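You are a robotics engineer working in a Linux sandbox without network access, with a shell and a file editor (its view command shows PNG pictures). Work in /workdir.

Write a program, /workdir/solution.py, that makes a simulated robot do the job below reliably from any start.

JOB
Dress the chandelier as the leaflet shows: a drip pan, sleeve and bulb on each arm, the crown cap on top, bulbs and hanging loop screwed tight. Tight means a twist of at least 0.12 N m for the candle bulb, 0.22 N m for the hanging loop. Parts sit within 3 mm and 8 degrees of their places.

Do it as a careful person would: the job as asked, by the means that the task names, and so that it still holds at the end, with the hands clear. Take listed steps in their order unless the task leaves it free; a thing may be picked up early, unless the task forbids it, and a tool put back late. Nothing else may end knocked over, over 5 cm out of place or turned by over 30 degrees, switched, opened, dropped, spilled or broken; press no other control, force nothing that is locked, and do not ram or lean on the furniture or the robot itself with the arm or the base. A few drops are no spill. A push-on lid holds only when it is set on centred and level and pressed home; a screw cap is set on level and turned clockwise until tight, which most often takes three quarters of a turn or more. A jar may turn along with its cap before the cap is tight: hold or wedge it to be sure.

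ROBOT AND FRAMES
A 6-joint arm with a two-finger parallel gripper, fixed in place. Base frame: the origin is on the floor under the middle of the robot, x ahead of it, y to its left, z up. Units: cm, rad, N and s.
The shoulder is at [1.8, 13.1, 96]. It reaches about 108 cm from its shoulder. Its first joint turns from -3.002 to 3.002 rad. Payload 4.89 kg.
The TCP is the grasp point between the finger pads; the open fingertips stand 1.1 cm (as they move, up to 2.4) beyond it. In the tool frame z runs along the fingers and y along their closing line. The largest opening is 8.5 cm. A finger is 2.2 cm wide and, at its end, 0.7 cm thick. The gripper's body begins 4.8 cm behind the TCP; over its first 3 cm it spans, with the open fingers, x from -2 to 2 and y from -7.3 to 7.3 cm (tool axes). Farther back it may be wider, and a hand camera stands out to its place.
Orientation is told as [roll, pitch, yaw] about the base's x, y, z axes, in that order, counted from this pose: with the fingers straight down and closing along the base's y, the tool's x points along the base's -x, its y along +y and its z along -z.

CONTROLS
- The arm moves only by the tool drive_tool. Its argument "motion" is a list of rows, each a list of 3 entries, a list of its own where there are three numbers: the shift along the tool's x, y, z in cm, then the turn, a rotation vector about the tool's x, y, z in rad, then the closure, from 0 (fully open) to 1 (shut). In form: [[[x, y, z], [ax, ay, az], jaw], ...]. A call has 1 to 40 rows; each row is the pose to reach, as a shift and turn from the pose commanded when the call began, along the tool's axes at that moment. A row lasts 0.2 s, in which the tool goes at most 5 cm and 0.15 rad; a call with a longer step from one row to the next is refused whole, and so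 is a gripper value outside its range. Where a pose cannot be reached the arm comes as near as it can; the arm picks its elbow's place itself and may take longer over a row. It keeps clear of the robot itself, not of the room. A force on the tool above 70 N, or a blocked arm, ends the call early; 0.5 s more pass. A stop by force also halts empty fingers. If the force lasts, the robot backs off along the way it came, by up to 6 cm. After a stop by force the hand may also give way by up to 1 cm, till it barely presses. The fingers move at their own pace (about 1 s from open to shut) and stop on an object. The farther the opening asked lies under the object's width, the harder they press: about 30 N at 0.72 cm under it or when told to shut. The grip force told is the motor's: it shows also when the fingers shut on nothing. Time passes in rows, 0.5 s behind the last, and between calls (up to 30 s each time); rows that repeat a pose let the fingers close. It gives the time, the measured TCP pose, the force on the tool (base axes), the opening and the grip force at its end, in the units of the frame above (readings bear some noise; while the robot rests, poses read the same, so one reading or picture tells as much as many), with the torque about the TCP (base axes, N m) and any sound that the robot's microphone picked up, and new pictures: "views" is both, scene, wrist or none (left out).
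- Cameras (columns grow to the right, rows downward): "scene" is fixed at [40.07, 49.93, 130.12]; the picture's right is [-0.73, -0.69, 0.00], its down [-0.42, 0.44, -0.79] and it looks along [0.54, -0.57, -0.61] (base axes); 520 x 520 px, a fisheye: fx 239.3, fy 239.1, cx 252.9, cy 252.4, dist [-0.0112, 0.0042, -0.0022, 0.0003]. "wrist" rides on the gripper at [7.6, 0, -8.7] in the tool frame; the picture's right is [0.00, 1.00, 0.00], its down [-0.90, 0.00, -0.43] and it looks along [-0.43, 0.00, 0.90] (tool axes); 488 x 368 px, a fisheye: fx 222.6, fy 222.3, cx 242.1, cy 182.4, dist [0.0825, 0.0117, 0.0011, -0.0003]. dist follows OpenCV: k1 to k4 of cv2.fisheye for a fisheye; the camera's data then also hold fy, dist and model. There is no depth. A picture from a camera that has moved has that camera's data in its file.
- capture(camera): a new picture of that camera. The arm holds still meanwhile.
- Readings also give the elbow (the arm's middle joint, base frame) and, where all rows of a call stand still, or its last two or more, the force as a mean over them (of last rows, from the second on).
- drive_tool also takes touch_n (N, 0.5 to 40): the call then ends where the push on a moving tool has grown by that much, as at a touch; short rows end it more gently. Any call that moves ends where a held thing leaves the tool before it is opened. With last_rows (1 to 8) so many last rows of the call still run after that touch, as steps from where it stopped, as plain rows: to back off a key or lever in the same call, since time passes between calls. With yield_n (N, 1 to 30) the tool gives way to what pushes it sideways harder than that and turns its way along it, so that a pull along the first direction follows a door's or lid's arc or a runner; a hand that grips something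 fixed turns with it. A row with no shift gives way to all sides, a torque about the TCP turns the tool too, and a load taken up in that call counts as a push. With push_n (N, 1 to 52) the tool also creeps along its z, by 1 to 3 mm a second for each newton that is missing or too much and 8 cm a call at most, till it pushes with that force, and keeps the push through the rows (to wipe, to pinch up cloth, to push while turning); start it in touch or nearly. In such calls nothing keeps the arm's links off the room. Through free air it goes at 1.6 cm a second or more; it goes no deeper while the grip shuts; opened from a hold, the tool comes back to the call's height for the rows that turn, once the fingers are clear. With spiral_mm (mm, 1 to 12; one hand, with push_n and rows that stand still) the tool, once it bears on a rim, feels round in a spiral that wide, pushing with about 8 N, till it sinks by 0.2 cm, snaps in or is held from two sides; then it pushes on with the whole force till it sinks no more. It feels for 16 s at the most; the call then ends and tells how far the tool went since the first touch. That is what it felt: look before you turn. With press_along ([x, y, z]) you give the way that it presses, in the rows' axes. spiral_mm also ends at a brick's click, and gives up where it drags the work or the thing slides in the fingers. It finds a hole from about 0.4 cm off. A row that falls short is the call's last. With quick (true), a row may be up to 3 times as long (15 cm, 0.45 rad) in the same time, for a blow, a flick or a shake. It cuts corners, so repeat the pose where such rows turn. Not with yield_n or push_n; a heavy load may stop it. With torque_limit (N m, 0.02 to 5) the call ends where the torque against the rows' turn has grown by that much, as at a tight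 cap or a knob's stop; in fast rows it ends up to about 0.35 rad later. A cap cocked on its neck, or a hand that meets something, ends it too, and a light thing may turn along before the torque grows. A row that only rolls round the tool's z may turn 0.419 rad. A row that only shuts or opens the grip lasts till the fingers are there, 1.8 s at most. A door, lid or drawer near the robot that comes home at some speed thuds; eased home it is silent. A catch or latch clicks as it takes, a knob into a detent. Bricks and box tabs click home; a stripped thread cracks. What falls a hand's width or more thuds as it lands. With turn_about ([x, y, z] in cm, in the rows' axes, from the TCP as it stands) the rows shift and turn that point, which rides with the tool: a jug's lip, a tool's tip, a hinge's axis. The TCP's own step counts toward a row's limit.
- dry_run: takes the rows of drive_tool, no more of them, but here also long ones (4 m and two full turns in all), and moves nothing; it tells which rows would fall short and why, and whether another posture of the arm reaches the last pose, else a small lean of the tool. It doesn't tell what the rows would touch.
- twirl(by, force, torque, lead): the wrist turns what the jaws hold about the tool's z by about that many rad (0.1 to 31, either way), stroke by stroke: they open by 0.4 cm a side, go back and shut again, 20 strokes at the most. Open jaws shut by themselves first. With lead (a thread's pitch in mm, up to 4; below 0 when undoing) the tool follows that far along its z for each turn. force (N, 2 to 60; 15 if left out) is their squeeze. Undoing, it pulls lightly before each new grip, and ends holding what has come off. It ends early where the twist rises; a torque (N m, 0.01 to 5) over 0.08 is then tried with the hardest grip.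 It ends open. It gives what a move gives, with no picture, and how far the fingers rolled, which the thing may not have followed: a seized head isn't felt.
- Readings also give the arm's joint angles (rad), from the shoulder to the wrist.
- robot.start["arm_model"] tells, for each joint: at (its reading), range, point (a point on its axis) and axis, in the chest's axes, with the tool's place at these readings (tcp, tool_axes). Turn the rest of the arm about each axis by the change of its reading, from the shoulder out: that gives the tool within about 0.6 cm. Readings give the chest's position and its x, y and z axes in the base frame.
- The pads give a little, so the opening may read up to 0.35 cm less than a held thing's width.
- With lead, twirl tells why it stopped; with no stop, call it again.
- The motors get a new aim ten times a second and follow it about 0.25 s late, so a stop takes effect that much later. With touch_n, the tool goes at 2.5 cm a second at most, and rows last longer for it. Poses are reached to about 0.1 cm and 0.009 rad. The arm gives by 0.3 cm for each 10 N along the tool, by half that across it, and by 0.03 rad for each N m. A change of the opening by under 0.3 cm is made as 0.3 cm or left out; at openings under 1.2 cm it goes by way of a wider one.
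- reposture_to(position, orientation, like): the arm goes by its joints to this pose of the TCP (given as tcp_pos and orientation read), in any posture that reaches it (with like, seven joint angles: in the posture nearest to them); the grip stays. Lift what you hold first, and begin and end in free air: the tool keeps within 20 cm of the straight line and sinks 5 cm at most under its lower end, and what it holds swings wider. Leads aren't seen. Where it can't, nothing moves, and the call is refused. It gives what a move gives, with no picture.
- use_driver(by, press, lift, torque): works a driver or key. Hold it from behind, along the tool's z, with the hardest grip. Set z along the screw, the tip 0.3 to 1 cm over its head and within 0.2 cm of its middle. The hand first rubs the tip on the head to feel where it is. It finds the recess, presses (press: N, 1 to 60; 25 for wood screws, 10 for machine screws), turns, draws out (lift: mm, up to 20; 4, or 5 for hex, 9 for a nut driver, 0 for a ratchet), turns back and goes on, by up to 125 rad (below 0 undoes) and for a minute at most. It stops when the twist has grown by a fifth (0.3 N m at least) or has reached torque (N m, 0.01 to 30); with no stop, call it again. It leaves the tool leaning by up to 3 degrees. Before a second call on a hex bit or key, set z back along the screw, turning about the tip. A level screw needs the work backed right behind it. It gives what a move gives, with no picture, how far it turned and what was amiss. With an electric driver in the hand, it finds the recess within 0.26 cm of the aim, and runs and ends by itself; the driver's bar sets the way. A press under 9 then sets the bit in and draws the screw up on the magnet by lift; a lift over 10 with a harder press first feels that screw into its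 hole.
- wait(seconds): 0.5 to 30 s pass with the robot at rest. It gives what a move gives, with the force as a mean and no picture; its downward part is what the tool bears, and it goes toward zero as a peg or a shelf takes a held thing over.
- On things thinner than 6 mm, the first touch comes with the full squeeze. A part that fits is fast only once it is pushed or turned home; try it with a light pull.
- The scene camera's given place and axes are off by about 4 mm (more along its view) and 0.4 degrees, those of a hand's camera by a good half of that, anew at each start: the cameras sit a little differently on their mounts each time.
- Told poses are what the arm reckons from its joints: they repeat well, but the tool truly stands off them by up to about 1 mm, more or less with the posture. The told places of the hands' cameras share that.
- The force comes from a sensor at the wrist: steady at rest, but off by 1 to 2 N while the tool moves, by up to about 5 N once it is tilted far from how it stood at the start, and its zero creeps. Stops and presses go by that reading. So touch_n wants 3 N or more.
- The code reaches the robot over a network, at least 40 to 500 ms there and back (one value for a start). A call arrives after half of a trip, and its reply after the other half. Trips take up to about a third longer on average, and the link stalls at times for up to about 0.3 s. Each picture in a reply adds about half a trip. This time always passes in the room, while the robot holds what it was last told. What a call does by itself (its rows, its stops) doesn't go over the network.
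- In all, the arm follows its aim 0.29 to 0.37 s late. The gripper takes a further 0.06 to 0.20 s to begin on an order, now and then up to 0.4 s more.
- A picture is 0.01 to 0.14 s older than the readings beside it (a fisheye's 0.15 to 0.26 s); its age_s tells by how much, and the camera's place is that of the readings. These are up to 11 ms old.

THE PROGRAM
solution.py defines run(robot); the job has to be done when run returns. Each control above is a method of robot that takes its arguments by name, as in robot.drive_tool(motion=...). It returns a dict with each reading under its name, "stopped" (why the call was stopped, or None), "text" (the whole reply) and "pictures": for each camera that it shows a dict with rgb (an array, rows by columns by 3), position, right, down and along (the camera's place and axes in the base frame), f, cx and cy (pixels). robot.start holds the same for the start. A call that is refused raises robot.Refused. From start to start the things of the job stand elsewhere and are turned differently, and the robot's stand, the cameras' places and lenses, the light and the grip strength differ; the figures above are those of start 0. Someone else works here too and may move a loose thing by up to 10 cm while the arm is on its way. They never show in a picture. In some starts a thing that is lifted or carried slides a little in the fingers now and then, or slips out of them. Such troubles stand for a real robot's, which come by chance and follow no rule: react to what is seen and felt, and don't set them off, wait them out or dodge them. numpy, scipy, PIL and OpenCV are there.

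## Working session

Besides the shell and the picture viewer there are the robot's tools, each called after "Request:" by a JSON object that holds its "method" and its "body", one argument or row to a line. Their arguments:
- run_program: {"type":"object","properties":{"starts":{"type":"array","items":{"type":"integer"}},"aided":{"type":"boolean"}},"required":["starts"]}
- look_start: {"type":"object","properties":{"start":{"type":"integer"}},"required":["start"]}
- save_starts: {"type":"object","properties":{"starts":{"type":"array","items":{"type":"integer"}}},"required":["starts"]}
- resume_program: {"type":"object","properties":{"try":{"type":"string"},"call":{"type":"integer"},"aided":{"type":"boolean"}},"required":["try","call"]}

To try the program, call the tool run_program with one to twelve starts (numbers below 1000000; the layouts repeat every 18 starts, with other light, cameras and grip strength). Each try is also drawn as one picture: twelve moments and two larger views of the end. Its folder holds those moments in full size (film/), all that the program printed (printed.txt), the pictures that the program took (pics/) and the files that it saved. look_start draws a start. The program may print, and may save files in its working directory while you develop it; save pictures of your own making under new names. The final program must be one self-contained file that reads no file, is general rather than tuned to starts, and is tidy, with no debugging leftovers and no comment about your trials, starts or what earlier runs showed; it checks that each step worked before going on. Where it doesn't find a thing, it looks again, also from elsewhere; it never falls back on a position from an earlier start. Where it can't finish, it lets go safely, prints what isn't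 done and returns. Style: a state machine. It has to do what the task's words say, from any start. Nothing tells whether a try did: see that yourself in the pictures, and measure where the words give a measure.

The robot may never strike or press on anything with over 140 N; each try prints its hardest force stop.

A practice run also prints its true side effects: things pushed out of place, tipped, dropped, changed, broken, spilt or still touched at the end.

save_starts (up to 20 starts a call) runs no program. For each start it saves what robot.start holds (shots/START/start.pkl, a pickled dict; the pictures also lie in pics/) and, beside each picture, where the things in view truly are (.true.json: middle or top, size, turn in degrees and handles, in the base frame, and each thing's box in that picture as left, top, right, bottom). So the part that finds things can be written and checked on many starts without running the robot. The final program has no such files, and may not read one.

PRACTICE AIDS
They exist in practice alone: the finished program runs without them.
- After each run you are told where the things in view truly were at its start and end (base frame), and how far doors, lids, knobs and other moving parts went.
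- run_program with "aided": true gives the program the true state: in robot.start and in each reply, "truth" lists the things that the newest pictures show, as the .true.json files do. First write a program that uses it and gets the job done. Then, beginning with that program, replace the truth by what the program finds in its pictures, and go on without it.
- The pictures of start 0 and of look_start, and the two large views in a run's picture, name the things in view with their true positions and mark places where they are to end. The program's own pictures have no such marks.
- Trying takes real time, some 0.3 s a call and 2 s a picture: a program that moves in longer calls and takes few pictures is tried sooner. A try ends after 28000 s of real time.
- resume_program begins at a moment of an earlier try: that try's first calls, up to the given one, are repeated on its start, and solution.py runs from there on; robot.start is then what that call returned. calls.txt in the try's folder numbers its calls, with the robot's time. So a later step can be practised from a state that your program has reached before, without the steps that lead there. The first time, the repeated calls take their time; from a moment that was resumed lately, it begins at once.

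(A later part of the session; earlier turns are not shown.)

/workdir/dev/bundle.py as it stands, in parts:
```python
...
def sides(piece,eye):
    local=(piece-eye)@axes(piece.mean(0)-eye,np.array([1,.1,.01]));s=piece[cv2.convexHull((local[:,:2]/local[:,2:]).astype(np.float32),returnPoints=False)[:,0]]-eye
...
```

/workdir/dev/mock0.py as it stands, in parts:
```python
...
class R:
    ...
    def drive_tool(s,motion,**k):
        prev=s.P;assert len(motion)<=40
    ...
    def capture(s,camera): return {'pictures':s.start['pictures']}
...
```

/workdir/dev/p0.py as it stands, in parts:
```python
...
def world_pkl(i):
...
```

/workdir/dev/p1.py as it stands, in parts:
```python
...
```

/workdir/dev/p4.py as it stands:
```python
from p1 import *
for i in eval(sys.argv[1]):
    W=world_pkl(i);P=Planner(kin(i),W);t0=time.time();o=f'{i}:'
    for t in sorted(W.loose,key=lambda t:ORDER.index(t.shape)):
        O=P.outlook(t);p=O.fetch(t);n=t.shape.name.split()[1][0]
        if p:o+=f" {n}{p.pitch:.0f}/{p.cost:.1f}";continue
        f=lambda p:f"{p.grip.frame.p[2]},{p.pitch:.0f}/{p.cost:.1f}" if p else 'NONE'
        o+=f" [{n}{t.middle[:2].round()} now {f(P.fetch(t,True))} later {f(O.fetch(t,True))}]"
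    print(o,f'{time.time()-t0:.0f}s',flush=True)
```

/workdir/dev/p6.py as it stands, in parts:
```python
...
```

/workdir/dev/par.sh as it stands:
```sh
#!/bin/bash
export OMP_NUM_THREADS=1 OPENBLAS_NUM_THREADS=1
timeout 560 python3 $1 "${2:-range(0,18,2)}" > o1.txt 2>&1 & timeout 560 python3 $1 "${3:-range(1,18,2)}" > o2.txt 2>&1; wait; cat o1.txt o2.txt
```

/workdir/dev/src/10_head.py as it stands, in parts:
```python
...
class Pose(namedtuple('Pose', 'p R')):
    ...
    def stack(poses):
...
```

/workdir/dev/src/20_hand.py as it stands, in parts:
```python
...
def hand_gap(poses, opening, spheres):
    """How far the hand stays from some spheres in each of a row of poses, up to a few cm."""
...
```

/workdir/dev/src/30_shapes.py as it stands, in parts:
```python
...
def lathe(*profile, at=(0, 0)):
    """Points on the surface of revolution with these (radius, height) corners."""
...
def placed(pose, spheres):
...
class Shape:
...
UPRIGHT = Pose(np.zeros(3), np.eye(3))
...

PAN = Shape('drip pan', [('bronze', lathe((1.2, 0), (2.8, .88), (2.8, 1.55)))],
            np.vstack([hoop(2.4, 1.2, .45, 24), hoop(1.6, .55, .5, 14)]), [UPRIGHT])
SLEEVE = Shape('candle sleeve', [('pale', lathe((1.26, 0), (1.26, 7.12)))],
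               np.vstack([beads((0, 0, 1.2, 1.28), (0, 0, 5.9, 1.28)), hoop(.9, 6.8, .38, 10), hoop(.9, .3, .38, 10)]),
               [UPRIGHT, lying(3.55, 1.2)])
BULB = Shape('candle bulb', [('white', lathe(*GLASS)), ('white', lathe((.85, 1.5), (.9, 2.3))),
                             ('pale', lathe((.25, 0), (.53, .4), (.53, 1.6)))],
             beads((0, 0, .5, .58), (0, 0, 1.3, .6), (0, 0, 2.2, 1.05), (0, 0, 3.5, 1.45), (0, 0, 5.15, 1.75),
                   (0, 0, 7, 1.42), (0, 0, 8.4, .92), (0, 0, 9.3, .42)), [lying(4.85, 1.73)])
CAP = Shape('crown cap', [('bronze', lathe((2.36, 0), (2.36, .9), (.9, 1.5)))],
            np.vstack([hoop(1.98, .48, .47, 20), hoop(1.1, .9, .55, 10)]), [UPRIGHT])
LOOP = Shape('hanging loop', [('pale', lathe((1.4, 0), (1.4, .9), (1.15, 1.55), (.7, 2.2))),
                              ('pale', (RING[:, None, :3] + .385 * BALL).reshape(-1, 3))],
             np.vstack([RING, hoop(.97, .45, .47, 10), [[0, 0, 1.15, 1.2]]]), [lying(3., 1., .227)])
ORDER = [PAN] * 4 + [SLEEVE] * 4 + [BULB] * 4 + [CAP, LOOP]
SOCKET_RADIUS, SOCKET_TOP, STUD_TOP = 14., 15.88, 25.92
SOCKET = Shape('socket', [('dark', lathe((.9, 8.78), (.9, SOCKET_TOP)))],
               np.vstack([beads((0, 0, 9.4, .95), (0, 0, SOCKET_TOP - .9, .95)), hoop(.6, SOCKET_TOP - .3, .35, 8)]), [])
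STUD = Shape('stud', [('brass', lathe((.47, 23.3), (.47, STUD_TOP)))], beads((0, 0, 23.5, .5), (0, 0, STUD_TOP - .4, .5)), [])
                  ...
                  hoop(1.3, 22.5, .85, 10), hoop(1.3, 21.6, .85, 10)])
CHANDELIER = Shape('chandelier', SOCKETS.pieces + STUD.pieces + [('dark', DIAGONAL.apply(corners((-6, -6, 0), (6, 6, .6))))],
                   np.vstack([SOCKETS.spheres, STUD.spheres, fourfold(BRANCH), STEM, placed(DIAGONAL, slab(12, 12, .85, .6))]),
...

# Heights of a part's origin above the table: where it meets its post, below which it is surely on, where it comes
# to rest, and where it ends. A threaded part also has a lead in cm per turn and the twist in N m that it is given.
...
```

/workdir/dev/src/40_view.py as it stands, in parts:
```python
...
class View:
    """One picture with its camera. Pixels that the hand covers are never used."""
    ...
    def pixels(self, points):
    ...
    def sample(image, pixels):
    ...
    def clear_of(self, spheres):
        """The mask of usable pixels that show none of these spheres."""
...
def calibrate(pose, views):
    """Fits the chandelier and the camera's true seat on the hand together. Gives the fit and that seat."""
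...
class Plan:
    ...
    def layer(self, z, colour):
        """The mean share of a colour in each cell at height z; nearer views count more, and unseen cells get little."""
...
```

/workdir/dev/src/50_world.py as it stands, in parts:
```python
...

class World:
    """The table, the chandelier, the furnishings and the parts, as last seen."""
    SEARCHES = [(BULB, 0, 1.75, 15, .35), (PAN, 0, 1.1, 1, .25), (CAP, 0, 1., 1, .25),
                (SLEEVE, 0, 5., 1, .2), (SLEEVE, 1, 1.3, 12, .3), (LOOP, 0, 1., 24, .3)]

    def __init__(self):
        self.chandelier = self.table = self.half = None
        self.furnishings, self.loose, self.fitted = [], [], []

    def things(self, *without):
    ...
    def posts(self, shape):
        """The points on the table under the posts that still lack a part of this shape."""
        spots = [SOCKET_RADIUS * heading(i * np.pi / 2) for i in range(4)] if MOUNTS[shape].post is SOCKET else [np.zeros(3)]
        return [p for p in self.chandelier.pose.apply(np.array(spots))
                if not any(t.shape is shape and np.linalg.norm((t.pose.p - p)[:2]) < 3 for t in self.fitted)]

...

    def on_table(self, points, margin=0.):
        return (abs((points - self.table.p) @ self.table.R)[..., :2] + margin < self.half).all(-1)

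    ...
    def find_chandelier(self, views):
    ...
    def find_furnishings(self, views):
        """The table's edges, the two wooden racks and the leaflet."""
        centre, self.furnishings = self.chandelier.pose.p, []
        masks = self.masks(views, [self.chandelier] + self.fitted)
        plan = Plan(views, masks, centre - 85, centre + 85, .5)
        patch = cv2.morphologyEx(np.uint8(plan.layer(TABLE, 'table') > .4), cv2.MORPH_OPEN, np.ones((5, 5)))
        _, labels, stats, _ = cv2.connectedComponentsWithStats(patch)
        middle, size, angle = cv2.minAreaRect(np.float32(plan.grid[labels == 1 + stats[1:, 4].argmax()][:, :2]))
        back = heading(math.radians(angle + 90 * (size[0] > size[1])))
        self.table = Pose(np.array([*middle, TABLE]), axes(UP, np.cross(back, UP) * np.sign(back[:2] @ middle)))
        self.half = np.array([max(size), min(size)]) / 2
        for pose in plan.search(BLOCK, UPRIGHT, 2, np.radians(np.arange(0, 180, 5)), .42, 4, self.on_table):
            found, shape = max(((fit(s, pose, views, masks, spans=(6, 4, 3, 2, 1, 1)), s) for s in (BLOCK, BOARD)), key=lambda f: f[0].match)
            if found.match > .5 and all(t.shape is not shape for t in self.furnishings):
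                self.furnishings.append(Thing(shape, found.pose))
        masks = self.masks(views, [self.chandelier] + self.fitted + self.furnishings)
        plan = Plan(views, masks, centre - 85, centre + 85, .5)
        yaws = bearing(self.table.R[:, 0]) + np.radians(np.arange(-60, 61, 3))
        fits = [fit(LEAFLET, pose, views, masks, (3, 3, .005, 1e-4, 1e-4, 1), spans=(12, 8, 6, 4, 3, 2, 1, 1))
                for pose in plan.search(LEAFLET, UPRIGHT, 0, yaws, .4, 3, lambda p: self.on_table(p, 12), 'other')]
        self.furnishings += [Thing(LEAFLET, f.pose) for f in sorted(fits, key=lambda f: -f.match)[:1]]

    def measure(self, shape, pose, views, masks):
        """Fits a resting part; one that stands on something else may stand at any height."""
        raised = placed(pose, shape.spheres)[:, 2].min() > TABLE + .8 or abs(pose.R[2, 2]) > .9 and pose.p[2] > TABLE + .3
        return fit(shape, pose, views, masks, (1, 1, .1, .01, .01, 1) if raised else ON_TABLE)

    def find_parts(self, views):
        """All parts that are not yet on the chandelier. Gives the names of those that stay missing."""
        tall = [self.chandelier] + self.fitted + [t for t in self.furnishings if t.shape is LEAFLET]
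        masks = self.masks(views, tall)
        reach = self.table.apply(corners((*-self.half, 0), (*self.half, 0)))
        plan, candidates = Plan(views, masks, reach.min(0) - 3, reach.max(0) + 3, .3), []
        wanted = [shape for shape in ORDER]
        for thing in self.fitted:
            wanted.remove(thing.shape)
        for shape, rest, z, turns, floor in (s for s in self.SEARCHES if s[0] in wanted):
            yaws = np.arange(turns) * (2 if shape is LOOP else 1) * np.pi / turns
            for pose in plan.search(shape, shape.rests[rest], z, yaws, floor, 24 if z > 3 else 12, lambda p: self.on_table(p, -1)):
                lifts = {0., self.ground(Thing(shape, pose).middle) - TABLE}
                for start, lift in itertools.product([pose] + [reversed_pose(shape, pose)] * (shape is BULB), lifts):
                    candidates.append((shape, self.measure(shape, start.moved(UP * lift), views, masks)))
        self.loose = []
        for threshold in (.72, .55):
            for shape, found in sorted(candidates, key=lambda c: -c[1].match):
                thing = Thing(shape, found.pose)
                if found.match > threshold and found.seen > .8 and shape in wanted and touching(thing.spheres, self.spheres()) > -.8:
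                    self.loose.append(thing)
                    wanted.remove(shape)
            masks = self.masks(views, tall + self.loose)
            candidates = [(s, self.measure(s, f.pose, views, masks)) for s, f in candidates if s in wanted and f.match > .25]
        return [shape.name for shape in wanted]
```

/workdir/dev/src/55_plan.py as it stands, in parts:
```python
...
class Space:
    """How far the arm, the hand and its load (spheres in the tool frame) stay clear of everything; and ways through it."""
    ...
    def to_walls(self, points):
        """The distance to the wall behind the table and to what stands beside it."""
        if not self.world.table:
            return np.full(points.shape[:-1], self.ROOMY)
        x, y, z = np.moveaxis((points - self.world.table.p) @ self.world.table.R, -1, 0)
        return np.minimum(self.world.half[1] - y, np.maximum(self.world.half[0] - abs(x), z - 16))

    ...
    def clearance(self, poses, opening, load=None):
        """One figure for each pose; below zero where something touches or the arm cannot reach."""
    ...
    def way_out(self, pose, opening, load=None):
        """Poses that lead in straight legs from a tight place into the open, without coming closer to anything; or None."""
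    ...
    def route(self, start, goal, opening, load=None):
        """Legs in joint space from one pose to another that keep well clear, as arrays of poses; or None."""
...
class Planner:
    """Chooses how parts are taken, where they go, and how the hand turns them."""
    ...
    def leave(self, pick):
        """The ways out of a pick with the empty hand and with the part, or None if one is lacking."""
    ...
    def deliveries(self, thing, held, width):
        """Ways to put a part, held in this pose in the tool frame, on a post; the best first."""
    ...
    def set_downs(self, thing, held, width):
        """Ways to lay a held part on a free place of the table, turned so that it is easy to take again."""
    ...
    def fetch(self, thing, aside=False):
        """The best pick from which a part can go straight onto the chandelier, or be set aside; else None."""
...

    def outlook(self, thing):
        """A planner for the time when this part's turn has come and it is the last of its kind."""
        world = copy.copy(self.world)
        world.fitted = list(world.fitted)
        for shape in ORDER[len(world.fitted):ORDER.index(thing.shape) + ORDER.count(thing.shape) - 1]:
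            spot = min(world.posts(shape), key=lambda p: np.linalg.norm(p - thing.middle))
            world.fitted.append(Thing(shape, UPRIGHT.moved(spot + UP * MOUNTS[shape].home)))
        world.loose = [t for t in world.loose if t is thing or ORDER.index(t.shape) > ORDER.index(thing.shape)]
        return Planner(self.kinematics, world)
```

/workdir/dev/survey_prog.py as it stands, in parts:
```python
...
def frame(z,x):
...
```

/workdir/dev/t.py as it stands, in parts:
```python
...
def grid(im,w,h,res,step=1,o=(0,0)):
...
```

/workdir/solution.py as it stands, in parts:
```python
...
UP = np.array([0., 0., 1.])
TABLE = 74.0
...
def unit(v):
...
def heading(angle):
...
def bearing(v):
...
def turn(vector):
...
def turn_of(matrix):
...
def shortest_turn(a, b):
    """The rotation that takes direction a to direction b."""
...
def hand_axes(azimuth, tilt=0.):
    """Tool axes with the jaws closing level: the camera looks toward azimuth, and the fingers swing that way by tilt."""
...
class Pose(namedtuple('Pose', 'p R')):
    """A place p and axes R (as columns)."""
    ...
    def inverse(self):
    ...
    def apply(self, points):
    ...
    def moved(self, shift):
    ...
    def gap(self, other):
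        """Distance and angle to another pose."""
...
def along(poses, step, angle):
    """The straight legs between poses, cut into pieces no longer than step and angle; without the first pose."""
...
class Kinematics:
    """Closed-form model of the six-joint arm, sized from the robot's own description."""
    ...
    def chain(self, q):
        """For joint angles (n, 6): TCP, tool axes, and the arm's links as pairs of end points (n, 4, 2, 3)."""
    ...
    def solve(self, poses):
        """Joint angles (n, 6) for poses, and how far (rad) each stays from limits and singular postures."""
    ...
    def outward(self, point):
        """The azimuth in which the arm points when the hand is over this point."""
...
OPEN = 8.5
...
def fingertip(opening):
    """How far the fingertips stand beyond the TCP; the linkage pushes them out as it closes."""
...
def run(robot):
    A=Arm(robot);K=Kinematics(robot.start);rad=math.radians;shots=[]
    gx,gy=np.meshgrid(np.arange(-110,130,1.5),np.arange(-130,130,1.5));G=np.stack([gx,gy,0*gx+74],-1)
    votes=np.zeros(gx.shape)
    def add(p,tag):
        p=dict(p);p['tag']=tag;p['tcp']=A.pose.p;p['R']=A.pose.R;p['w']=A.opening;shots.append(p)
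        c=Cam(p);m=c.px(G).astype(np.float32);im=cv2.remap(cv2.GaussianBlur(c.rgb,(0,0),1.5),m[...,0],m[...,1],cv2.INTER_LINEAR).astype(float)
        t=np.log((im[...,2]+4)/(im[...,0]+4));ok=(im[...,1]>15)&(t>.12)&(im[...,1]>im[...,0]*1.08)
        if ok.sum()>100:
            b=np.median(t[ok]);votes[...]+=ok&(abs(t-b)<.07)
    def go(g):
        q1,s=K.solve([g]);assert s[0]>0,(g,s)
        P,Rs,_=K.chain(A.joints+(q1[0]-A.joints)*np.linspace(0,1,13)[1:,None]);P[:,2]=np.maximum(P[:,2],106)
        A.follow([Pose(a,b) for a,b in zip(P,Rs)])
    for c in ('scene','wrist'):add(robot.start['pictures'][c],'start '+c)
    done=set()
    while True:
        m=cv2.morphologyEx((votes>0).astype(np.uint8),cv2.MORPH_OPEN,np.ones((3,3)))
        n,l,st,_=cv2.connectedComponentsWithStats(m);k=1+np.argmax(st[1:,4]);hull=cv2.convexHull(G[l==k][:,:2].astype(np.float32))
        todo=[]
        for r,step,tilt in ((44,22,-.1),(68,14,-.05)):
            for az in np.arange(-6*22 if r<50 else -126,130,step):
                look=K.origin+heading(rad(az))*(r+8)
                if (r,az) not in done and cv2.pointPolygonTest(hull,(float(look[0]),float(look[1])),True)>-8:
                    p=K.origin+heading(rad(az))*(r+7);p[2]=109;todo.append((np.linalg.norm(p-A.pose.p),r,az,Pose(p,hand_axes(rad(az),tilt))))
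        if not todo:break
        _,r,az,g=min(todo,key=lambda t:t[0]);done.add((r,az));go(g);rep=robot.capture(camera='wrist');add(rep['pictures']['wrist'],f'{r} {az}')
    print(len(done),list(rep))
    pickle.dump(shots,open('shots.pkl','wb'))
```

```bash
cd /workdir/dev
python3 - <<'E'
p='src/30_shapes.py';s=open(p).read()
a=s.index("# Heights of a part")
s=s[:a]+'''# How a part is mounted: what shows of its post; and the heights of its origin above the table where it meets the
# post, below which it is surely on, where it comes to rest, and where it ends.
Mount = namedtuple('Mount', 'post entry caught rest home')
SLEEVED = Shape('sleeved socket', [('pale', lathe((1.26, 9.4), (1.26, 16.27)))], SOCKET.spheres, [])
CAPPED = Shape('capped stud', STUD.pieces + [('bronze', CAP.pieces[0][1] + UP * 23.27)], STUD.spheres, [])
MOUNTS = {PAN: Mount(SOCKET, SOCKET_TOP, 13., 8.8, 8.8),
          SLEEVE: Mount(SOCKET, SOCKET_TOP, 12.5, 9.15, 9.15),
          BULB: Mount(SLEEVED, 16.27, 15.75, 15.55, 14.85),
          CAP: Mount(STUD, STUD_TOP, 23.9, 23.27, 23.27),
          LOOP: Mount(CAPPED, STUD_TOP, 25.78, 25.6, 24.7)}

# How a part is screwed: the height on it that the fingertips reach down to, its width there, the openings that hold
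# and clear it, the hand's tilts in degrees, the thread's lead per turn, and the twist in N m that it is given.
Thread = namedtuple('Thread', 'height width holding clearing tilts lead twist')
THREADS = {BULB: Thread(3.9, 3.45, 2.95, 5., (0, 8, 16, 24, 32, 40), .25, .19),
           LOOP: Thread(2.75, .77, 0., 5.5, (0,), .15, .38)}
'''
open(p,'w').write(s)

p='src/50_world.py';s=open(p).read()
s=s.replace("if MOUNTS[shape].post is SOCKET else [np.zeros(3)]","if ORDER.count(shape) > 1 else [np.zeros(3)]")
s=s.replace('''    def on_table(self''','''    def sight(self, view, target, *without):
        """The pixels of a view in which nothing stands before the target, given as spheres."""
        spheres = self.spheres(*without)
        nearer = np.linalg.norm(spheres[:, :3] - view.camera.p, axis=1) < np.linalg.norm(target[:, :3] - view.camera.p, axis=1).mean()
        spheres = spheres[nearer & (spheres[:, 2] > target[:, 2].min())]
        apart = (np.linalg.norm(spheres[:, None, :3] - target[:, :3], axis=2) - target[:, 3]).min(1) > .5
        return view.clear_of(spheres[apart])

    def on_table(self''')
s=s.replace('''        raised = placed(pose, shape.spheres)[:, 2].min() > TABLE + .8 or abs(pose.R[2, 2]) > .9 and pose.p[2] > TABLE + .3
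        return fit(shape, pose, views, masks, (1, 1, .1, .01, .01, 1) if raised else ON_TABLE)
''','''        spheres = placed(pose, shape.spheres)
        rise, lean = (.1, .01) if (spheres[:, 2] - spheres[:, 3]).min() > TABLE + .3 else (.005, 1e-4)
        return fit(shape, pose, views, masks, (1, 1, rise, lean, lean, 1 if abs(pose.R[2, 2]) < .9 else 1e-4))
''')
s=s.replace('''        self.loose = []
        for threshold''','''        candidates += [(t.shape, self.measure(t.shape, t.pose, views, masks)) for t in self.loose]
        self.loose = []
        for threshold''')
open(p,'w').write(s)

p='src/55_plan.py';s=open(p).read()
s=s.replace('''    def outlook(self''','''    def blockers(self, thing):
        """The loose parts that stand in the way of the best grip on this one."""
        world = copy.copy(self.world)
        world.loose = [thing]
        pick = Planner(self.kinematics, world).fetch(thing, aside=True)
        if not pick:
            return []
        poses = pick.pose.moved(np.arange(6)[:, None] * UP)
        return [t for t in self.world.loose if t is not thing and hand_gap(poses, pick.opening, t.spheres).min() < 1]

    def sweep(self, thing):
        """The best arc of tool poses, five degrees apart and clockwise, for turning a part that stands on its post."""
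        space, thread, arcs = self.space(thing), THREADS[thing.shape], []
        azimuths = self.kinematics.outward(thing.pose.p) + np.radians(np.arange(180, -540, -5))
        for tilt in np.radians(thread.tilts):
            R = hand_axes(azimuths, tilt)
            poses = Pose(thing.pose.p + UP * (thread.height + 1.25) - (fingertip(thread.width) - 1.25) * R[:, :, 2], R)
            free = space.clearance(poses.moved(np.array([.6, -.9])[:, None, None] * UP), thread.clearing).min(0) > .5
            q, slack = self.kinematics.solve(poses)
            free &= slack > .03
            breaks = np.flatnonzero(~free[1:] | ~free[:-1] | (abs(np.diff(q, axis=0)).max(1) > .3)) + 1
            run = max(np.split(np.arange(len(free)), breaks), key=len)
            if len(run) > (39 if thing.shape is LOOP else 5):
                arcs.append((40 / len(run) + 2 * tilt, poses.at(run)))
        return min(arcs, key=lambda arc: arc[0])[1] if arcs else None

    def outlook(self''')
open(p,'w').write(s)
E
cat > src/60_arm.py <<'E'
# ---------------------------------------------------------------- moving

class Mishap(Exception):
    """A step did not go as planned."""


class Arm:
    """Sends the tool along paths of base-frame poses and keeps the latest readings."""

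    def __init__(self, robot):
        self.robot = robot
        self.closure = 0.
        self.read(robot.start)
        self.aim = self.pose

    def read(self, reply):
        self.pose = Pose(np.array(reply['tcp_pos'], float),
                         Rotation.from_euler('xyz', reply['orientation']).as_matrix() * (-1, 1, -1))
        self.opening, self.squeeze = reply['gripper_width'], reply['gripper_force']
        self.force, self.torque = np.array(reply['contact_force'], float), np.array(reply['torque'], float)
        self.stopped = reply['stopped']

    def send(self, poses, **limits):
        """One call with these rows. Rows count from the commanded pose, which has to be reckoned along."""
        back = self.aim.inverse()
        rows = [[(back * a).p.tolist(), turn_of((back * a).R).tolist(), self.closure] for a in poses]
        self.read(self.robot.drive_tool(motion=rows, **limits))
        distance, angle = poses[-1].gap(self.pose)
        self.aim = self.pose if self.stopped or distance > .4 or angle > .03 else poses[-1]
        return not self.stopped and distance < .8

    def anchor(self):
        """Counts the next move from where the tool truly is, which takes out the error of the moves before."""
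        self.aim = self.pose

    def follow(self, poses, step=4.5, angle=.14, **limits):
        """Goes through the poses in straight legs; tells whether the tool got to the end."""
        rows = along([self.aim] + list(poses), step, angle)
        while rows:
            n = next((i for i, a in enumerate(rows) if i == 39 or self.aim.gap(a)[1] > 2.8), len(rows))
            now, rows = rows[:n], rows[n:]
            if not self.send(now if rows else now + now[-1:], **limits):
                return False
        return True

    def creep(self, poses, step=.4, touch=8):
        """The same, slowly, and only until the tool touches something."""
        return self.follow(poses, step, step / 12, touch_n=touch)

    def jaws(self, opening):
        self.closure = float(np.clip(1 - opening / OPEN, 0, 1))
        self.send([self.aim] * 3)


E
cat > src/70_job.py <<'E'
# ---------------------------------------------------------------- the job

class Job:
    """The state machine. Each state is a method that does one step, checks it, and returns the next state."""
    PATIENCE = 25       # mishaps after which the job is given up
    # Rings of survey views about the arm's first axis: radius, degrees between views, tilt and swivel of the hand.
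    SWEEPS = [[(51, 22, -.1, 0), (75, 14, -.05, 0)], [(42, 25, -.1, .9), (62, 17, -.1, -.9), (78, 15, .05, .9)],
              [(48, 21, -.1, -1.5), (68, 15, 0, 1.5)]]

    def __init__(self, robot):
        self.robot, self.arm, self.world = robot, Arm(robot), World()
        self.kinematics = Kinematics(robot.start)
        self.planner = Planner(self.kinematics, self.world)
        self.seat, self.blue = UPRIGHT, None        # the camera's error on the hand, and the table's colour
        self.thing = self.pick = self.held = self.delivery = None
        self.aside, self.attempts, self.mishaps = False, 0, 0
        self.awkward = None

    def run(self):
        state = self.survey
        while state:
            try:
                state = self.step(state)
            except (Mishap, self.robot.Refused) as trouble:
                print(f'{state.__name__}: {trouble}')
                self.mishaps += 1
                state = self.recover if self.mishaps < self.PATIENCE else None if state == self.finish else self.finish

    @staticmethod
    def step(state):
        return state()

    # ---- what the states share

    def look(self):
        view = View(self.robot.capture(camera='wrist')['pictures']['wrist'], self.blue, self.arm.pose, self.arm.opening)
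        view.camera, self.blue = view.told * self.seat, view.blue
        return view

    def situation(self):
        """The space round the hand, its opening and its load."""
        if self.held:
            return self.planner.space(self.thing), self.arm.opening, placed(self.held, self.thing.shape.spheres)
        return self.planner.space(), self.arm.opening, None

    def withdraw(self):
        """Leaves a tight place."""
        space, opening, load = self.situation()
        if space.clearance(self.arm.aim, opening, load) < Space.FREE:
            way = space.way_out(self.arm.aim, opening, load) or [self.arm.aim.moved(UP * 3)]
            if not self.arm.creep(way, .5, 15):
                raise Mishap('the way out is blocked')

    def travel(self, goal):
        """Goes to a pose in the open; tells whether there was a way."""
        space, opening, load = self.situation()
        legs = space.route(self.arm.aim, goal, opening, load)
        for leg in legs or []:
            if not self.arm.follow([leg.at(i) for i in range(len(leg.p) - 1, 0, -2)][::-1]):
                raise Mishap(self.arm.stopped or 'the arm fell short')
        return bool(legs)

    def sweep(self, rings):
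        """Pictures from above, from all places on these rings that look onto the table."""
        origin, views = self.kinematics.origin * (1, 1, 0), []
        ground = np.stack(np.meshgrid(np.arange(-110, 130, 1.5), np.arange(-130, 130, 1.5), [TABLE]), -1)[:, :, 0]
        blue = np.zeros(ground.shape[:2], np.uint8)
        poses = [Pose(origin + radius * heading(a) + UP * 109, hand_axes(a + swivel, tilt))
                 for radius, step, tilt, swivel in rings for a in np.radians(np.arange(-130 // step * step, 131, step))]
        seen = [View(picture) for picture in self.robot.start['pictures'].values()]
        while True:
            for view in seen:
                blue |= View.sample(view.colour['table'] * view.free, view.pixels(ground)) > .7
            hull = cv2.convexHull(np.float32(ground[largest_patch(blue, 3)][:, :2]))
            wanted = [i for i, a in enumerate(poses) if cv2.pointPolygonTest(hull, a.p[:2].tolist(), True) > -9]
            if not wanted:
                return views
            pose = poses.pop(min(wanted, key=lambda i: np.linalg.norm(poses[i].p - self.arm.pose.p)))
            seen = [self.look()] if self.travel(pose) else []
            views += seen

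    def circle(self, centre, swivels):
        """Pictures of a place from above, from several sides."""
        views = []
        for azimuth in self.kinematics.outward(centre) + np.radians(swivels):
            poses = (Pose(centre * (1, 1, 0) + UP * 109 - back * heading(azimuth), hand_axes(azimuth, -.1)) for back in (13, 9, 5))
            if any(self.travel(pose) for pose in poses):
                views.append(self.look())
        return views

    def find_again(self, thing):
        """Measures a resting part in a new picture; gives the fit."""
        view = self.look()
        return self.world.measure(thing.shape, thing.pose, [view], [self.world.sight(view, thing.spheres, thing)]), view

    def has_grip(self, width):
        return self.arm.squeeze > 6 and abs(self.arm.opening - width) < .75

    # ---- the states

    def survey(self):
        """Finds the chandelier, the furnishings and all loose parts."""
        world, views = self.world, []
        self.arm.jaws(OPEN)
        for rings in self.SWEEPS:
            views += self.sweep(rings)
            if not world.chandelier:
                if not world.find_chandelier(views):
                    continue
                views += self.circle(world.chandelier.pose.p, (-150, -80, 80, 150))
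                found, self.seat = calibrate(world.chandelier.pose, views)
                world.chandelier.pose = found.pose
            world.find_furnishings(views)
            if not world.find_parts(views):
                break
        if not world.chandelier:
            raise Mishap('the chandelier is not in sight')
        self.awkward = [t for t in world.loose if not self.planner.outlook(t).fetch(t)]
        return self.choose

    def choose(self):
        """Picks the next part of the leaflet's order, or a part that has to be set aside first."""
        world, planner = self.world, self.planner
        if len(world.fitted) == len(ORDER):
            return self.finish
        shape = ORDER[len(world.fitted)]
        due = sorted((t for t in world.loose if t.shape is shape), key=lambda t: (t.failures, t not in self.awkward))
        trapped = (t for t in self.awkward if t.shape is not shape)
        options = itertools.chain(((t, True) for t in trapped), ((t, False) for t in due if t in self.awkward),
                                  ((t, True) for t in due if t in self.awkward), ((t, False) for t in due), ((t, True) for t in due),
                                  ((other, True) for t in due for other in planner.blockers(t)))
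        for self.thing, self.aside in options:
            self.pick = planner.fetch(self.thing, self.aside)
            if self.pick:
                return self.approach
        raise Mishap(f'no {shape.name} is within reach')

    def approach(self):
        """Goes over the part, measures it again, and puts the open fingers round it."""
        thing, pick = self.thing, self.pick
        way = [pick.pose] + self.planner.leave(pick)[0]
        self.arm.jaws(pick.opening)
        if not self.travel(way[-1]):
            raise Mishap(f'no way leads to the {thing.shape.name}')
        found, view = self.find_again(thing)
        if found.seen > .25:
            if found.match < .45:
                raise Mishap(f'the {thing.shape.name} is no longer where it was')
            shift, thing.pose = found.pose * thing.pose.inverse(), found.pose
            if np.dot(pick.pose.gap(shift * pick.pose), (1, 3)) > .6:
                return self.choose
            self.pick, way = pick._replace(part=shift * pick.part, pose=shift * pick.pose), [shift * pose for pose in way]
        self.arm.anchor()
        if not self.arm.creep(way[::-1]) and self.arm.pose.gap(way[0])[0] > .25:
            raise Mishap(f'the fingers touched something on the way to the {thing.shape.name}')
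        return self.grip

    def grip(self):
        """Centres the fingers by a last picture, closes them, and lifts."""
        thing, pick, arm = self.thing, self.pick, self.arm
        found, view = self.find_again(thing)
        shift = Pose(np.zeros(3), np.eye(3))
        if found.match > .5 and found.seen > .25:
            shift, thing.pose = found.pose * thing.pose.inverse(), found.pose
        pose, part = shift * pick.pose, shift * pick.part
        if pose.gap(arm.pose)[0] > .08:
            arm.anchor()
            arm.creep([pose], .1)
        for harder in (0, .35):
            arm.jaws(pick.grip.width - .45 - harder)
            if arm.squeeze > 10:
                break
        if not self.has_grip(pick.grip.width):
            raise Mishap(f'the fingers missed the {thing.shape.name}')
        held = arm.pose.inverse() * part
        centre = (held * pick.grip.frame).p
        if pick.grip.firm:
            held = held.turned(shortest_turn(held.R[:, 2], unit(held.R[:, 2] * (1, 0, 1))), centre)
        self.held, self.attempts = held.moved(np.array([0, -pick.grip.aside - centre[1], 0])), 0
        thing.pose = part
        self.withdraw()
        return self.carry

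    def carry(self):
        """Brings the part over its post, or over a free place on the table."""
        thing, width = self.thing, self.pick.grip.width
        ends = [] if self.aside else self.planner.deliveries(thing, self.held, width)
        if not any(self.travel((delivery := end).look) for end in ends[:12]):
            self.aside = True
            if not any(self.travel((delivery := end).look) for end in self.planner.set_downs(thing, self.held, width)[:12]):
                raise Mishap(f'there is no way with the {thing.shape.name}')
        if not self.has_grip(width):
            raise Mishap(f'the {thing.shape.name} has slipped out')
        self.delivery = delivery
        return self.set_down if self.aside else self.align

    def set_down(self):
        thing, arm = self.thing, self.arm
        if arm.creep([self.delivery.hover], touch=6):
            arm.creep([self.delivery.release.moved(UP * -.3)], .1, 5)
        thing.pose = arm.pose * self.held
        thing.pose = thing.pose.moved(UP * (TABLE - (thing.spheres[:, 2] - thing.spheres[:, 3]).min()))
        self.let_go()
        found, view = self.find_again(thing)
        if found.match < .45:
            raise Mishap(f'the {thing.shape.name} is not where it was laid')
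        thing.pose, self.awkward = found.pose, [t for t in self.awkward if t is not thing]
        return self.choose

    def let_go(self):
        self.held = None
        self.arm.jaws(self.pick.grip.width + 1.6)
        self.withdraw()

    def align(self):
        """Measures the part in the hand and its post in one picture, and brings the one over the other."""
        thing, arm, mount = self.thing, self.arm, MOUNTS[self.thing.shape]
        view = self.look()
        found = fit(thing.shape, arm.pose * self.held, [view], spread=(.06, .03, .06, .005, .015, .005), frame=arm.pose.R)
        self.held = arm.pose.inverse() * found.pose
        post = UPRIGHT.moved(self.delivery.spot)
        mask = self.world.sight(view, placed(post, mount.post.spheres), thing) & view.clear_of(placed(found.pose, thing.shape.spheres))
        seen = fit(mount.post, post, [view], [mask], (.06, .06, .03, 1e-4, 1e-4, 1e-4), spans=(3, 2, 1.5, 1, 1))
        spot = (seen.pose.p if seen.match > .4 and seen.seen > .2 else post.p) * (1, 1, 0) + UP * TABLE
        drop = (self.delivery.release * self.held).p[2] - TABLE
        upright = Pose(spot, shortest_turn(found.pose.R[:, 2], UP) @ found.pose.R) * self.held.inverse()
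        self.delivery = self.delivery._replace(hover=upright.moved(UP * (mount.entry + .4)), release=upright.moved(UP * drop))
        arm.anchor()
        if not arm.follow([self.delivery.hover.moved(UP * .6)], 1.5):
            raise Mishap(arm.stopped or 'the arm fell short')
        return self.insert

    def insert(self):
        """Lowers the part onto its post, feeling round for the hole if it lands on the rim."""
        thing, arm, mount, delivery = self.thing, self.arm, MOUNTS[self.thing.shape], self.delivery

        def height():
            return (arm.pose * self.held).p[2] - TABLE
        end = delivery.release.moved(UP * (.1 if thing.shape in (PAN, SLEEVE) else -.25))
        arm.anchor()
        arm.follow([delivery.hover], .3)
        arm.anchor()
        mouth = delivery.hover.moved(-UP * min(2., delivery.hover.p[2] - end.p[2]))
        if arm.creep([mouth], .12, 6) and height() > mount.rest + 1:
            arm.creep([end], .3, 7)
        if height() > mount.caught:
            self.attempts += 1
            if not arm.follow([delivery.look.moved((arm.aim.p - delivery.look.p) * (1, 1, 0)), delivery.look], 1.):
                raise Mishap(f'the {thing.shape.name} is stuck')
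            if self.attempts > 3:
                raise Mishap(f'the {thing.shape.name} does not go on')
            return self.align
        self.world.loose.remove(thing)
        self.world.fitted.append(thing)
        thing.pose = Pose(delivery.spot + UP * mount.rest, (delivery.release * self.held).R)
        self.let_go()
        return self.check

    def check(self):
        thing = self.thing
        view = self.look()
        found = fit(thing.shape, thing.pose, [view], [self.world.sight(view, thing.spheres, thing)], (.1, .1, .2, .02, .02, 1e-4))
        return self.screw if thing.shape in THREADS else self.choose

    def screw(self):
        """Turns a bulb or the loop clockwise, stroke by stroke, until the wrist feels the twist that it needs."""
        thing, arm, thread, mount = self.thing, self.arm, THREADS[self.thing.shape], MOUNTS[self.thing.shape]
        arc = self.planner.sweep(thing)
        arm.jaws(thread.clearing)
        space, azimuths = self.planner.space(), np.arctan2(-arc.R[:, 0, 1], arc.R[:, 1, 1]) if arc else []

        def first(ring):
            """Where on the arc a stroke can begin: the flat loop has to be taken by its faces."""
            off = abs(np.sin(azimuths[:37] - ring))
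            return off.argmin() if thing.shape is LOOP else 0
        ring = bearing(thing.pose.R[:, 0])
        entries = ((i, space.way_out(arc.at(i), thread.clearing)) for i in range(first(ring), len(azimuths), 6))
        at, way = next(((i, way) for i, way in entries if way and self.travel(way[-1])), (0, None))
        if not way:
            raise Mishap(f'the hand cannot get round the {thing.shape.name}')
        view = self.look()
        found = fit(thing.shape, thing.pose, [view], spread=(.05, .05, .05, .01, .01, .2 if thing.shape is LOOP else 1e-4))
        arc = arc.moved((found.pose.p - thing.pose.p) * (1, 1, 0))
        ring, turned, sunk = bearing(found.pose.R[:, 0]), 0., 0.
        arm.anchor()
        if not arm.creep(way[::-1] + [arc.at(at)]):
            raise Mishap(f'the fingers touched the {thing.shape.name} too soon')

        def torque():
            return arm.torque[2] + np.cross(arm.pose.p - thing.pose.p, arm.force)[2] / 100
        while turned < (mount.rest - mount.home) / thread.lead + 3:
            begin = first(ring)
            arm.follow([arc.at(i).moved(-UP * sunk) for i in np.linspace(at, begin, abs(at - begin) + 1, dtype=int)[::1]], angle=.14)
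            at, idle, twist = begin, torque(), 0.
            arm.jaws(thread.holding)
            if not self.has_grip(thread.width):
                raise Mishap(f'the fingers missed the {thing.shape.name}')
            while at < len(azimuths) - 1 and twist < thread.twist:
                ahead = np.arange(at + 1, at + 2 if twist > .06 else len(azimuths))
                depths = np.minimum(sunk + (ahead - at) * thread.lead / 72, mount.rest - mount.home)
                poses = [arc.at(i).moved(-UP * z) for i, z in zip(ahead, depths)]
                arm.follow(poses, **({} if twist > .06 else {'torque_limit': .4 * thread.twist}))
                done = np.argmin([pose.gap(arm.aim)[1] for pose in poses])
                at, sunk, turned, twist = ahead[done], depths[done], turned + (done + 1) / 72, torque() - idle
            held, ring = torque(), azimuths[at]
            arm.jaws(thread.clearing)
            if held - torque() > .85 * thread.twist:
                thing.pose = Pose(thing.pose.p + UP * (mount.home - mount.rest), turn(UP * ring))
                self.withdraw()
                return self.choose
        raise Mishap(f'the {thing.shape.name} does not get tight')

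    def recover(self):
        """Puts down what is still held and gets clear, before looking at everything again."""
        if self.thing:
            self.thing.failures += 1
        if self.held and self.has_grip(self.pick.grip.width):
            self.aside = True
            self.withdraw()
            return self.carry
        self.held = None
        if self.arm.squeeze > 3:
            self.arm.jaws(self.arm.opening + 1.2)
        self.withdraw()
        return self.survey

    def finish(self):
        self.withdraw()
        for shape in ORDER[len(self.world.fitted):]:
            print(f'Not done: a {shape.name} is not on.')


def run(robot):
    Job(robot).run()
E
python3 - <<'E'
p='/workdir/dev/src/50_world.py';s=open(p).read()
s=s.replace('''        patch = cv2.morphologyEx(np.uint8(plan.layer(TABLE, 'table') > .4), cv2.MORPH_OPEN, np.ones((5, 5)))
        _, labels, stats, _ = cv2.connectedComponentsWithStats(patch)
        middle, size, angle = cv2.minAreaRect(np.float32(plan.grid[labels == 1 + stats[1:, 4].argmax()][:, :2]))
''','''        middle, size, angle = cv2.minAreaRect(np.float32(plan.grid[largest_patch(plan.layer(TABLE, 'table') > .4, 5)][:, :2]))
''')
s=s.replace('''class World:''','''def largest_patch(cells, grain):
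    """The largest connected patch among the marked cells, without what is thinner than grain; all cells if there is none."""
    count, labels, stats, _ = cv2.connectedComponentsWithStats(cv2.morphologyEx(np.uint8(cells), cv2.MORPH_OPEN, np.ones((grain, grain))))
    return labels == (1 + stats[1:, 4].argmax() if count > 1 else 0)


class World:''')
open(p,'w').write(s)
E
cat > patch.py <<'E'


# ================= development only
import pickle, sys, time, traceback
np.set_printoptions(precision=2, suppress=True, linewidth=250)
_log = open('log.txt', 'w'); _rec = []; _S = dict(pic=0, call=0, state='', truth=None, clock=0, job=None)
def L(*a): print(*a, file=_log, flush=True)
class _Robot:
    def __init__(s, r): s.r, s.start, s.Refused = r, r.start, r.Refused
    def __getattr__(s, n):
        def f(**k):
            rep = getattr(s.r, n)(**k); _S['call'] += 1; _S['rep'] = rep
            if rep.get('truth'): _S['truth'] = rep['truth']
            if 'clock' in rep: _S['clock'] = rep['clock']
            if rep.get('sound'): L('   SOUND', rep['sound'])
            if n == 'capture': _S['pic'] += 1; _S['picture'] = rep['pictures']['wrist']
            return rep
        return f
def _truth(name, p):
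    c = [t for t in _S['truth'] or [] if t['name'] == name]
    if not c: return ''
    t = min(c, key=lambda t: np.linalg.norm(t['centre'] - p)); return f"T{t['centre']} {t['yaw']} {t['tilt']} d={t['centre'] - p}"
_MID = {'drip pan': .8, 'candle sleeve': 3.55, 'candle bulb': 4.85, 'crown cap': .75, 'hanging loop': 3.}
_send = Arm.send
def send(self, poses, **k):
    ok = _send(self, poses, **k)
    L(f"   #{_S['call']} n{len(poses)}", *[f'{a}={b}' for a, b in k.items()], self.pose.p, 'e', self.pose.p - poses[-1].p, (1000 * turn_of(self.pose.R @ poses[-1].R.T)).round().astype(int), 'F', self.force, 'T', self.torque, 'w', self.opening, self.squeeze, (self.stopped or '')[:160])
    return ok
Arm.send = send
_fit = fit
def fit(shape, pose, views, *a, **k):
    f = _fit(shape, pose, views, *a, **k)
    if _S['state'] != 'survey':
        m = UP * _MID.get(shape.name, 0)
        L(f"   fit pic{_S['pic']} {shape.name} match {f.match:.2f} seen {f.seen:.2f} at", f.pose.apply(m), 'moved', f.pose.p - pose.p, np.degrees(turn_of(f.pose.R @ pose.R.T)).round(1), _truth(shape.name, f.pose.apply(m)))
        _rec[-1]['fits'].append((shape.name, tuple(pose), tuple(f.pose)))
    return f
_look = Job.look
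def look(self):
    v = _look(self); p = dict(_S['picture']); p['rgb'] = cv2.imencode('.png', p['rgb'])[1]
    _rec.append(dict(pic=p, state=_S['state'], tool=tuple(self.arm.pose), w=self.arm.opening, seat=tuple(self.seat), blue=v.blue, fits=[], truth=_S['truth'], call=_S['call'],
                     held=self.held and tuple(self.held), things=[(t.shape.name, tuple(t.pose)) for t in self.world.things()]))
    return v
Job.look = look
def step(self, state):
    _S['state'] = n = state.__name__; t = time.process_time()
    L(f"== {n} call {_S['call']} clock {_S['clock']}", self.thing.shape.name if self.thing else '', f'fitted {len(self.world.fitted)}')
    if n == 'approach': p = self.pick; L(f'   pick aside={self.aside} cost {p.cost:.1f} h {p.grip.frame.p[2]} w {p.grip.width} pitch {p.pitch:.0f} open {p.opening:.1f} at', p.thing.middle)
    try: r = state()
    except Exception as e: L('!! MISHAP', n, repr(e)); raise
    if n == 'survey':
        L('   seat', self.seat.p, 1000 * turn_of(self.seat.R), 'chandelier', self.world.chandelier.pose.p, 'loose', len(self.world.loose), 'pics', _S['pic'], 'awkward', [(t.shape.name, t.middle) for t in self.awkward])
    if time.process_time() - t > 3: L(f'   cpu {time.process_time() - t:.0f}')
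    return r
Job.step = step
def run(robot):
    Job.PATIENCE = PATIENCE
    try: Job(_Robot(robot)).run()
    except Exception: L(traceback.format_exc()); print(traceback.format_exc()[-600:])
    pickle.dump(_rec, open('rec.pkl', 'wb'))
E
cat > build.sh <<'E'
#!/bin/bash
cd /workdir/dev
python3 - "$@" <<'P'
import glob,sys
s='\n\n\n'.join(open(f).read().strip('\n') for f in sorted(glob.glob('src/*.py')))+'\n'
if len(sys.argv)>1:s+=open('patch.py').read()+f'PATIENCE = {sys.argv[1]}\n'
open('../solution.py','w').write(s);compile(s,'s','exec');print(s.count('\n'),'lines')
P
E
chmod +x build.sh; ./build.sh 2; df -h /workdir | tail -1
```

```text
1427 lines
/dev/vda        252G  2.0G   80G   3% /
```

Request:
{"method": "run_program", "body": {
  "starts": [11],
  "aided": true
}}

```text
start 11: the program ran to its end; ended at 1 s after 1 calls; force stops 0; side effects: none; picture: runs/016_start11/film.png
truly, at the start (base frame, cm): drip pan middle [45.4, -2.1, 74.8], turned 32.0 degrees; candle sleeve middle [43.1, 17.0, 77.5], turned -74.0 degrees; drip pan middle [49.3, 31.5, 74.8], turned 3.0 degrees; candle sleeve middle [60.1, -2.2, 77.5], turned 21.0 degrees; drip pan middle [50.1, 20.9, 74.8], turned 80.0 degrees; candle sleeve middle [52.9, -17.6, 77.5], turned 10.0 degrees; drip pan middle [80.4, -22.0, 74.8], turned 155.0 degrees; candle sleeve middle [66.5, 29.0, 77.5], turned 140.0 degrees; crown cap middle [64.2, -54.7, 74.7], turned 27.0 degrees; candle bulb middle [52.1, -56.7, 75.7], turned -126.0 degrees; candle bulb middle [77.6, -50.2, 75.7], turned 101.0 degrees; candle bulb middle [64.2, -6.0, 75.7], turned 60.0 degrees; candle bulb middle [52.2, -48.9, 75.7], turned -146.0 degrees; hanging loop middle [80.9, -39.0, 75.0],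 turned 45.0 degrees
truly, at the end (base frame, cm): drip pan middle [45.4, -2.1, 74.8], turned 32.0 degrees; candle sleeve middle [43.1, 17.0, 77.5], turned -74.0 degrees; drip pan middle [49.3, 31.5, 74.8], turned 3.0 degrees; candle sleeve middle [60.1, -2.2, 77.5], turned 21.0 degrees; drip pan middle [50.1, 20.9, 74.8], turned 80.0 degrees; candle sleeve middle [52.9, -17.6, 77.5], turned 10.0 degrees; drip pan middle [80.4, -22.0, 74.8], turned 155.0 degrees; candle sleeve middle [66.5, 29.0, 77.5], turned 140.0 degrees; crown cap middle [64.2, -54.7, 74.7], turned 27.0 degrees; candle bulb middle [52.1, -56.7, 75.7], turned -126.0 degrees; candle bulb middle [77.6, -50.2, 75.7], turned 101.0 degrees; candle bulb middle [64.2, -6.0, 75.7], turned 60.0 degrees; candle bulb middle [52.2, -48.9, 75.7], turned -146.0 degrees; hanging loop middle [80.9, -39.0, 75.0], turned 45.0 degrees
ind_chandelier
    fits = [fit(CHANDELIER, pose, views) for pose in plan.search(SOCKETS, UPRIGHT, 13, np.radians(np.arange(0, 90, 2)), .3, 4)]
                                                     ~~~~~~~~~~~^^^^^^^^^^^^^^^^^^^^^^^^^^^^^^^^^^^^^^^^^^^^^^^^^^^^^^^^^^^^^^
  File "solution.py", line 535, in search
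    share = self.layer(TABLE + z, colour or shape.pieces[0][0])
  File "solution.py", line 526, in layer
    return ((share + .015) / (sum(weights) + .1)).astype(np.float32)
           ^^^^^^^^^^^^^^^^^^^^^^^^^^^^^^^^^^^^^^^^^^^^^
AttributeError: 'float' object has no attribute 'astype'
```

```bash
cd /workdir/dev; wc -l src/*; cat > t7.py <<'E'
from p1 import *
class R:
    def __init__(s,i):s.start=pickle.load(open(f'/workdir/shots/{i}/start.pkl','rb'))
J=Job(R(11));S=J.planner.space();print(S.clearance(J.arm.aim,8.5),J.arm.aim)
g=Pose(np.array([57,0,109.]),hand_axes(0.,-.1));print(S.clearance(g,8.5),S.route(J.arm.aim,g,8.5) is not None)
for p in J.robot.start['pictures'].values():
    v=View(p);print(v.blue,(v.colour['table']>.7).mean())
E
python3 t7.py
```

```text
  171 src/10_head.py
   41 src/20_hand.py
  138 src/30_shapes.py
  192 src/40_view.py
  136 src/50_world.py
  290 src/55_plan.py
   54 src/60_arm.py
  334 src/70_job.py
 1356 total
-2.4000000000000004 Pose(p=array([ 46.36, -31.48, 120.83]), R=array([[-1.   , -0.001,  0.   ],
       [-0.001,  1.   , -0.002],
       [-0.   , -0.002, -1.   ]]))
-2.4000000000000004 False
[75.375 84.466 88.271] 0.1077810650887574
[108.786 126.317 141.414] 0.27258553100498933
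```

```bash
cd /workdir/dev; sed -i 's/return np.full(points.shape\[:-1\], self.ROOMY)/return np.full(points.shape[:-1], np.inf)/' src/55_plan.py; sed -i 's/if not world.find_chandelier(views):/if not views or not world.find_chandelier(views):/' src/70_job.py; python3 t7.py; ./build.sh 2
```

```text
2.0 Pose(p=array([ 46.36, -31.48, 120.83]), R=array([[-1.   , -0.001,  0.   ],
       [-0.001,  1.   , -0.002],
       [-0.   , -0.002, -1.   ]]))
1.9236272303238564 True
[75.375 84.466 88.271] 0.1077810650887574
[108.786 126.317 141.414] 0.27258553100498933
1427 lines
```

Request:
{"method": "run_program", "body": {
  "starts": [11],
  "aided": true
}}

```text
start 11: the program ran to its end; ended at 896 s after 324 calls; force stops 0; side effects: none; picture: runs/017_start11/film.png
truly, at the start (base frame, cm): drip pan middle [45.4, -2.1, 74.8], turned 32.0 degrees; candle sleeve middle [43.1, 17.0, 77.5], turned -74.0 degrees; drip pan middle [49.3, 31.5, 74.8], turned 3.0 degrees; candle sleeve middle [60.1, -2.2, 77.5], turned 21.0 degrees; drip pan middle [50.1, 20.9, 74.8], turned 80.0 degrees; candle sleeve middle [52.9, -17.6, 77.5], turned 10.0 degrees; drip pan middle [80.4, -22.0, 74.8], turned 155.0 degrees; candle sleeve middle [66.5, 29.0, 77.5], turned 140.0 degrees; crown cap middle [64.2, -54.7, 74.7], turned 27.0 degrees; candle bulb middle [52.1, -56.7, 75.7], turned -126.0 degrees; candle bulb middle [77.6, -50.2, 75.7], turned 101.0 degrees; candle bulb middle [64.2, -6.0, 75.7], turned 60.0 degrees; candle bulb middle [52.2, -48.9, 75.7], turned -146.0 degrees; hanging loop middle [80.9, -39.0, 75.0], turned 45.0 degrees
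truly, at the end (base frame, cm): drip pan middle [71.4, -24.9, 83.6], turned 34.0 degrees; candle sleeve middle [51.6, -5.1, 86.7], turned 98.0 degrees; drip pan middle [51.7, -5.1, 83.6], turned 44.0 degrees; candle sleeve middle [51.6, -24.9, 86.7], turned -170.0 degrees; drip pan middle [51.6, -24.8, 83.6], turned 78.0 degrees; candle sleeve middle [71.4, -24.9, 86.7], turned -143.0 degrees; drip pan middle [71.4, -5.1, 83.6], turned 155.0 degrees; candle sleeve middle [71.4, -5.1, 86.7], turned -21.0 degrees; crown cap middle [64.2, -54.7, 74.7], turned 27.0 degrees; candle bulb middle [52.1, -56.7, 75.7], turned -126.0 degrees; candle bulb middle [77.6, -50.2, 75.7], turned 101.0 degrees; candle bulb middle [64.2, -6.0, 75.7], turned 60.0 degrees; candle bulb middle [71.4, -5.1, 93.7], turned -96.0 degrees; hanging loop middle [80.9, -39.0, 75.0], turned 45.0 degrees; chandelier leaflet middle [91.8, 12.5, 87.3], turned -95.0 degrees; peg board middle [59.0, 7.5, 75.3], turned -90.0 degrees
insert: the candle sleeve does not go on
screw: row 1 steps farther than a row can; nothing moved
Not done: a candle bulb is not on.
Not done: a candle bulb is not on.
Not done: a candle bulb is not on.
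Not done: a crown cap is not on.
Not done: a hanging loop is not on.
```

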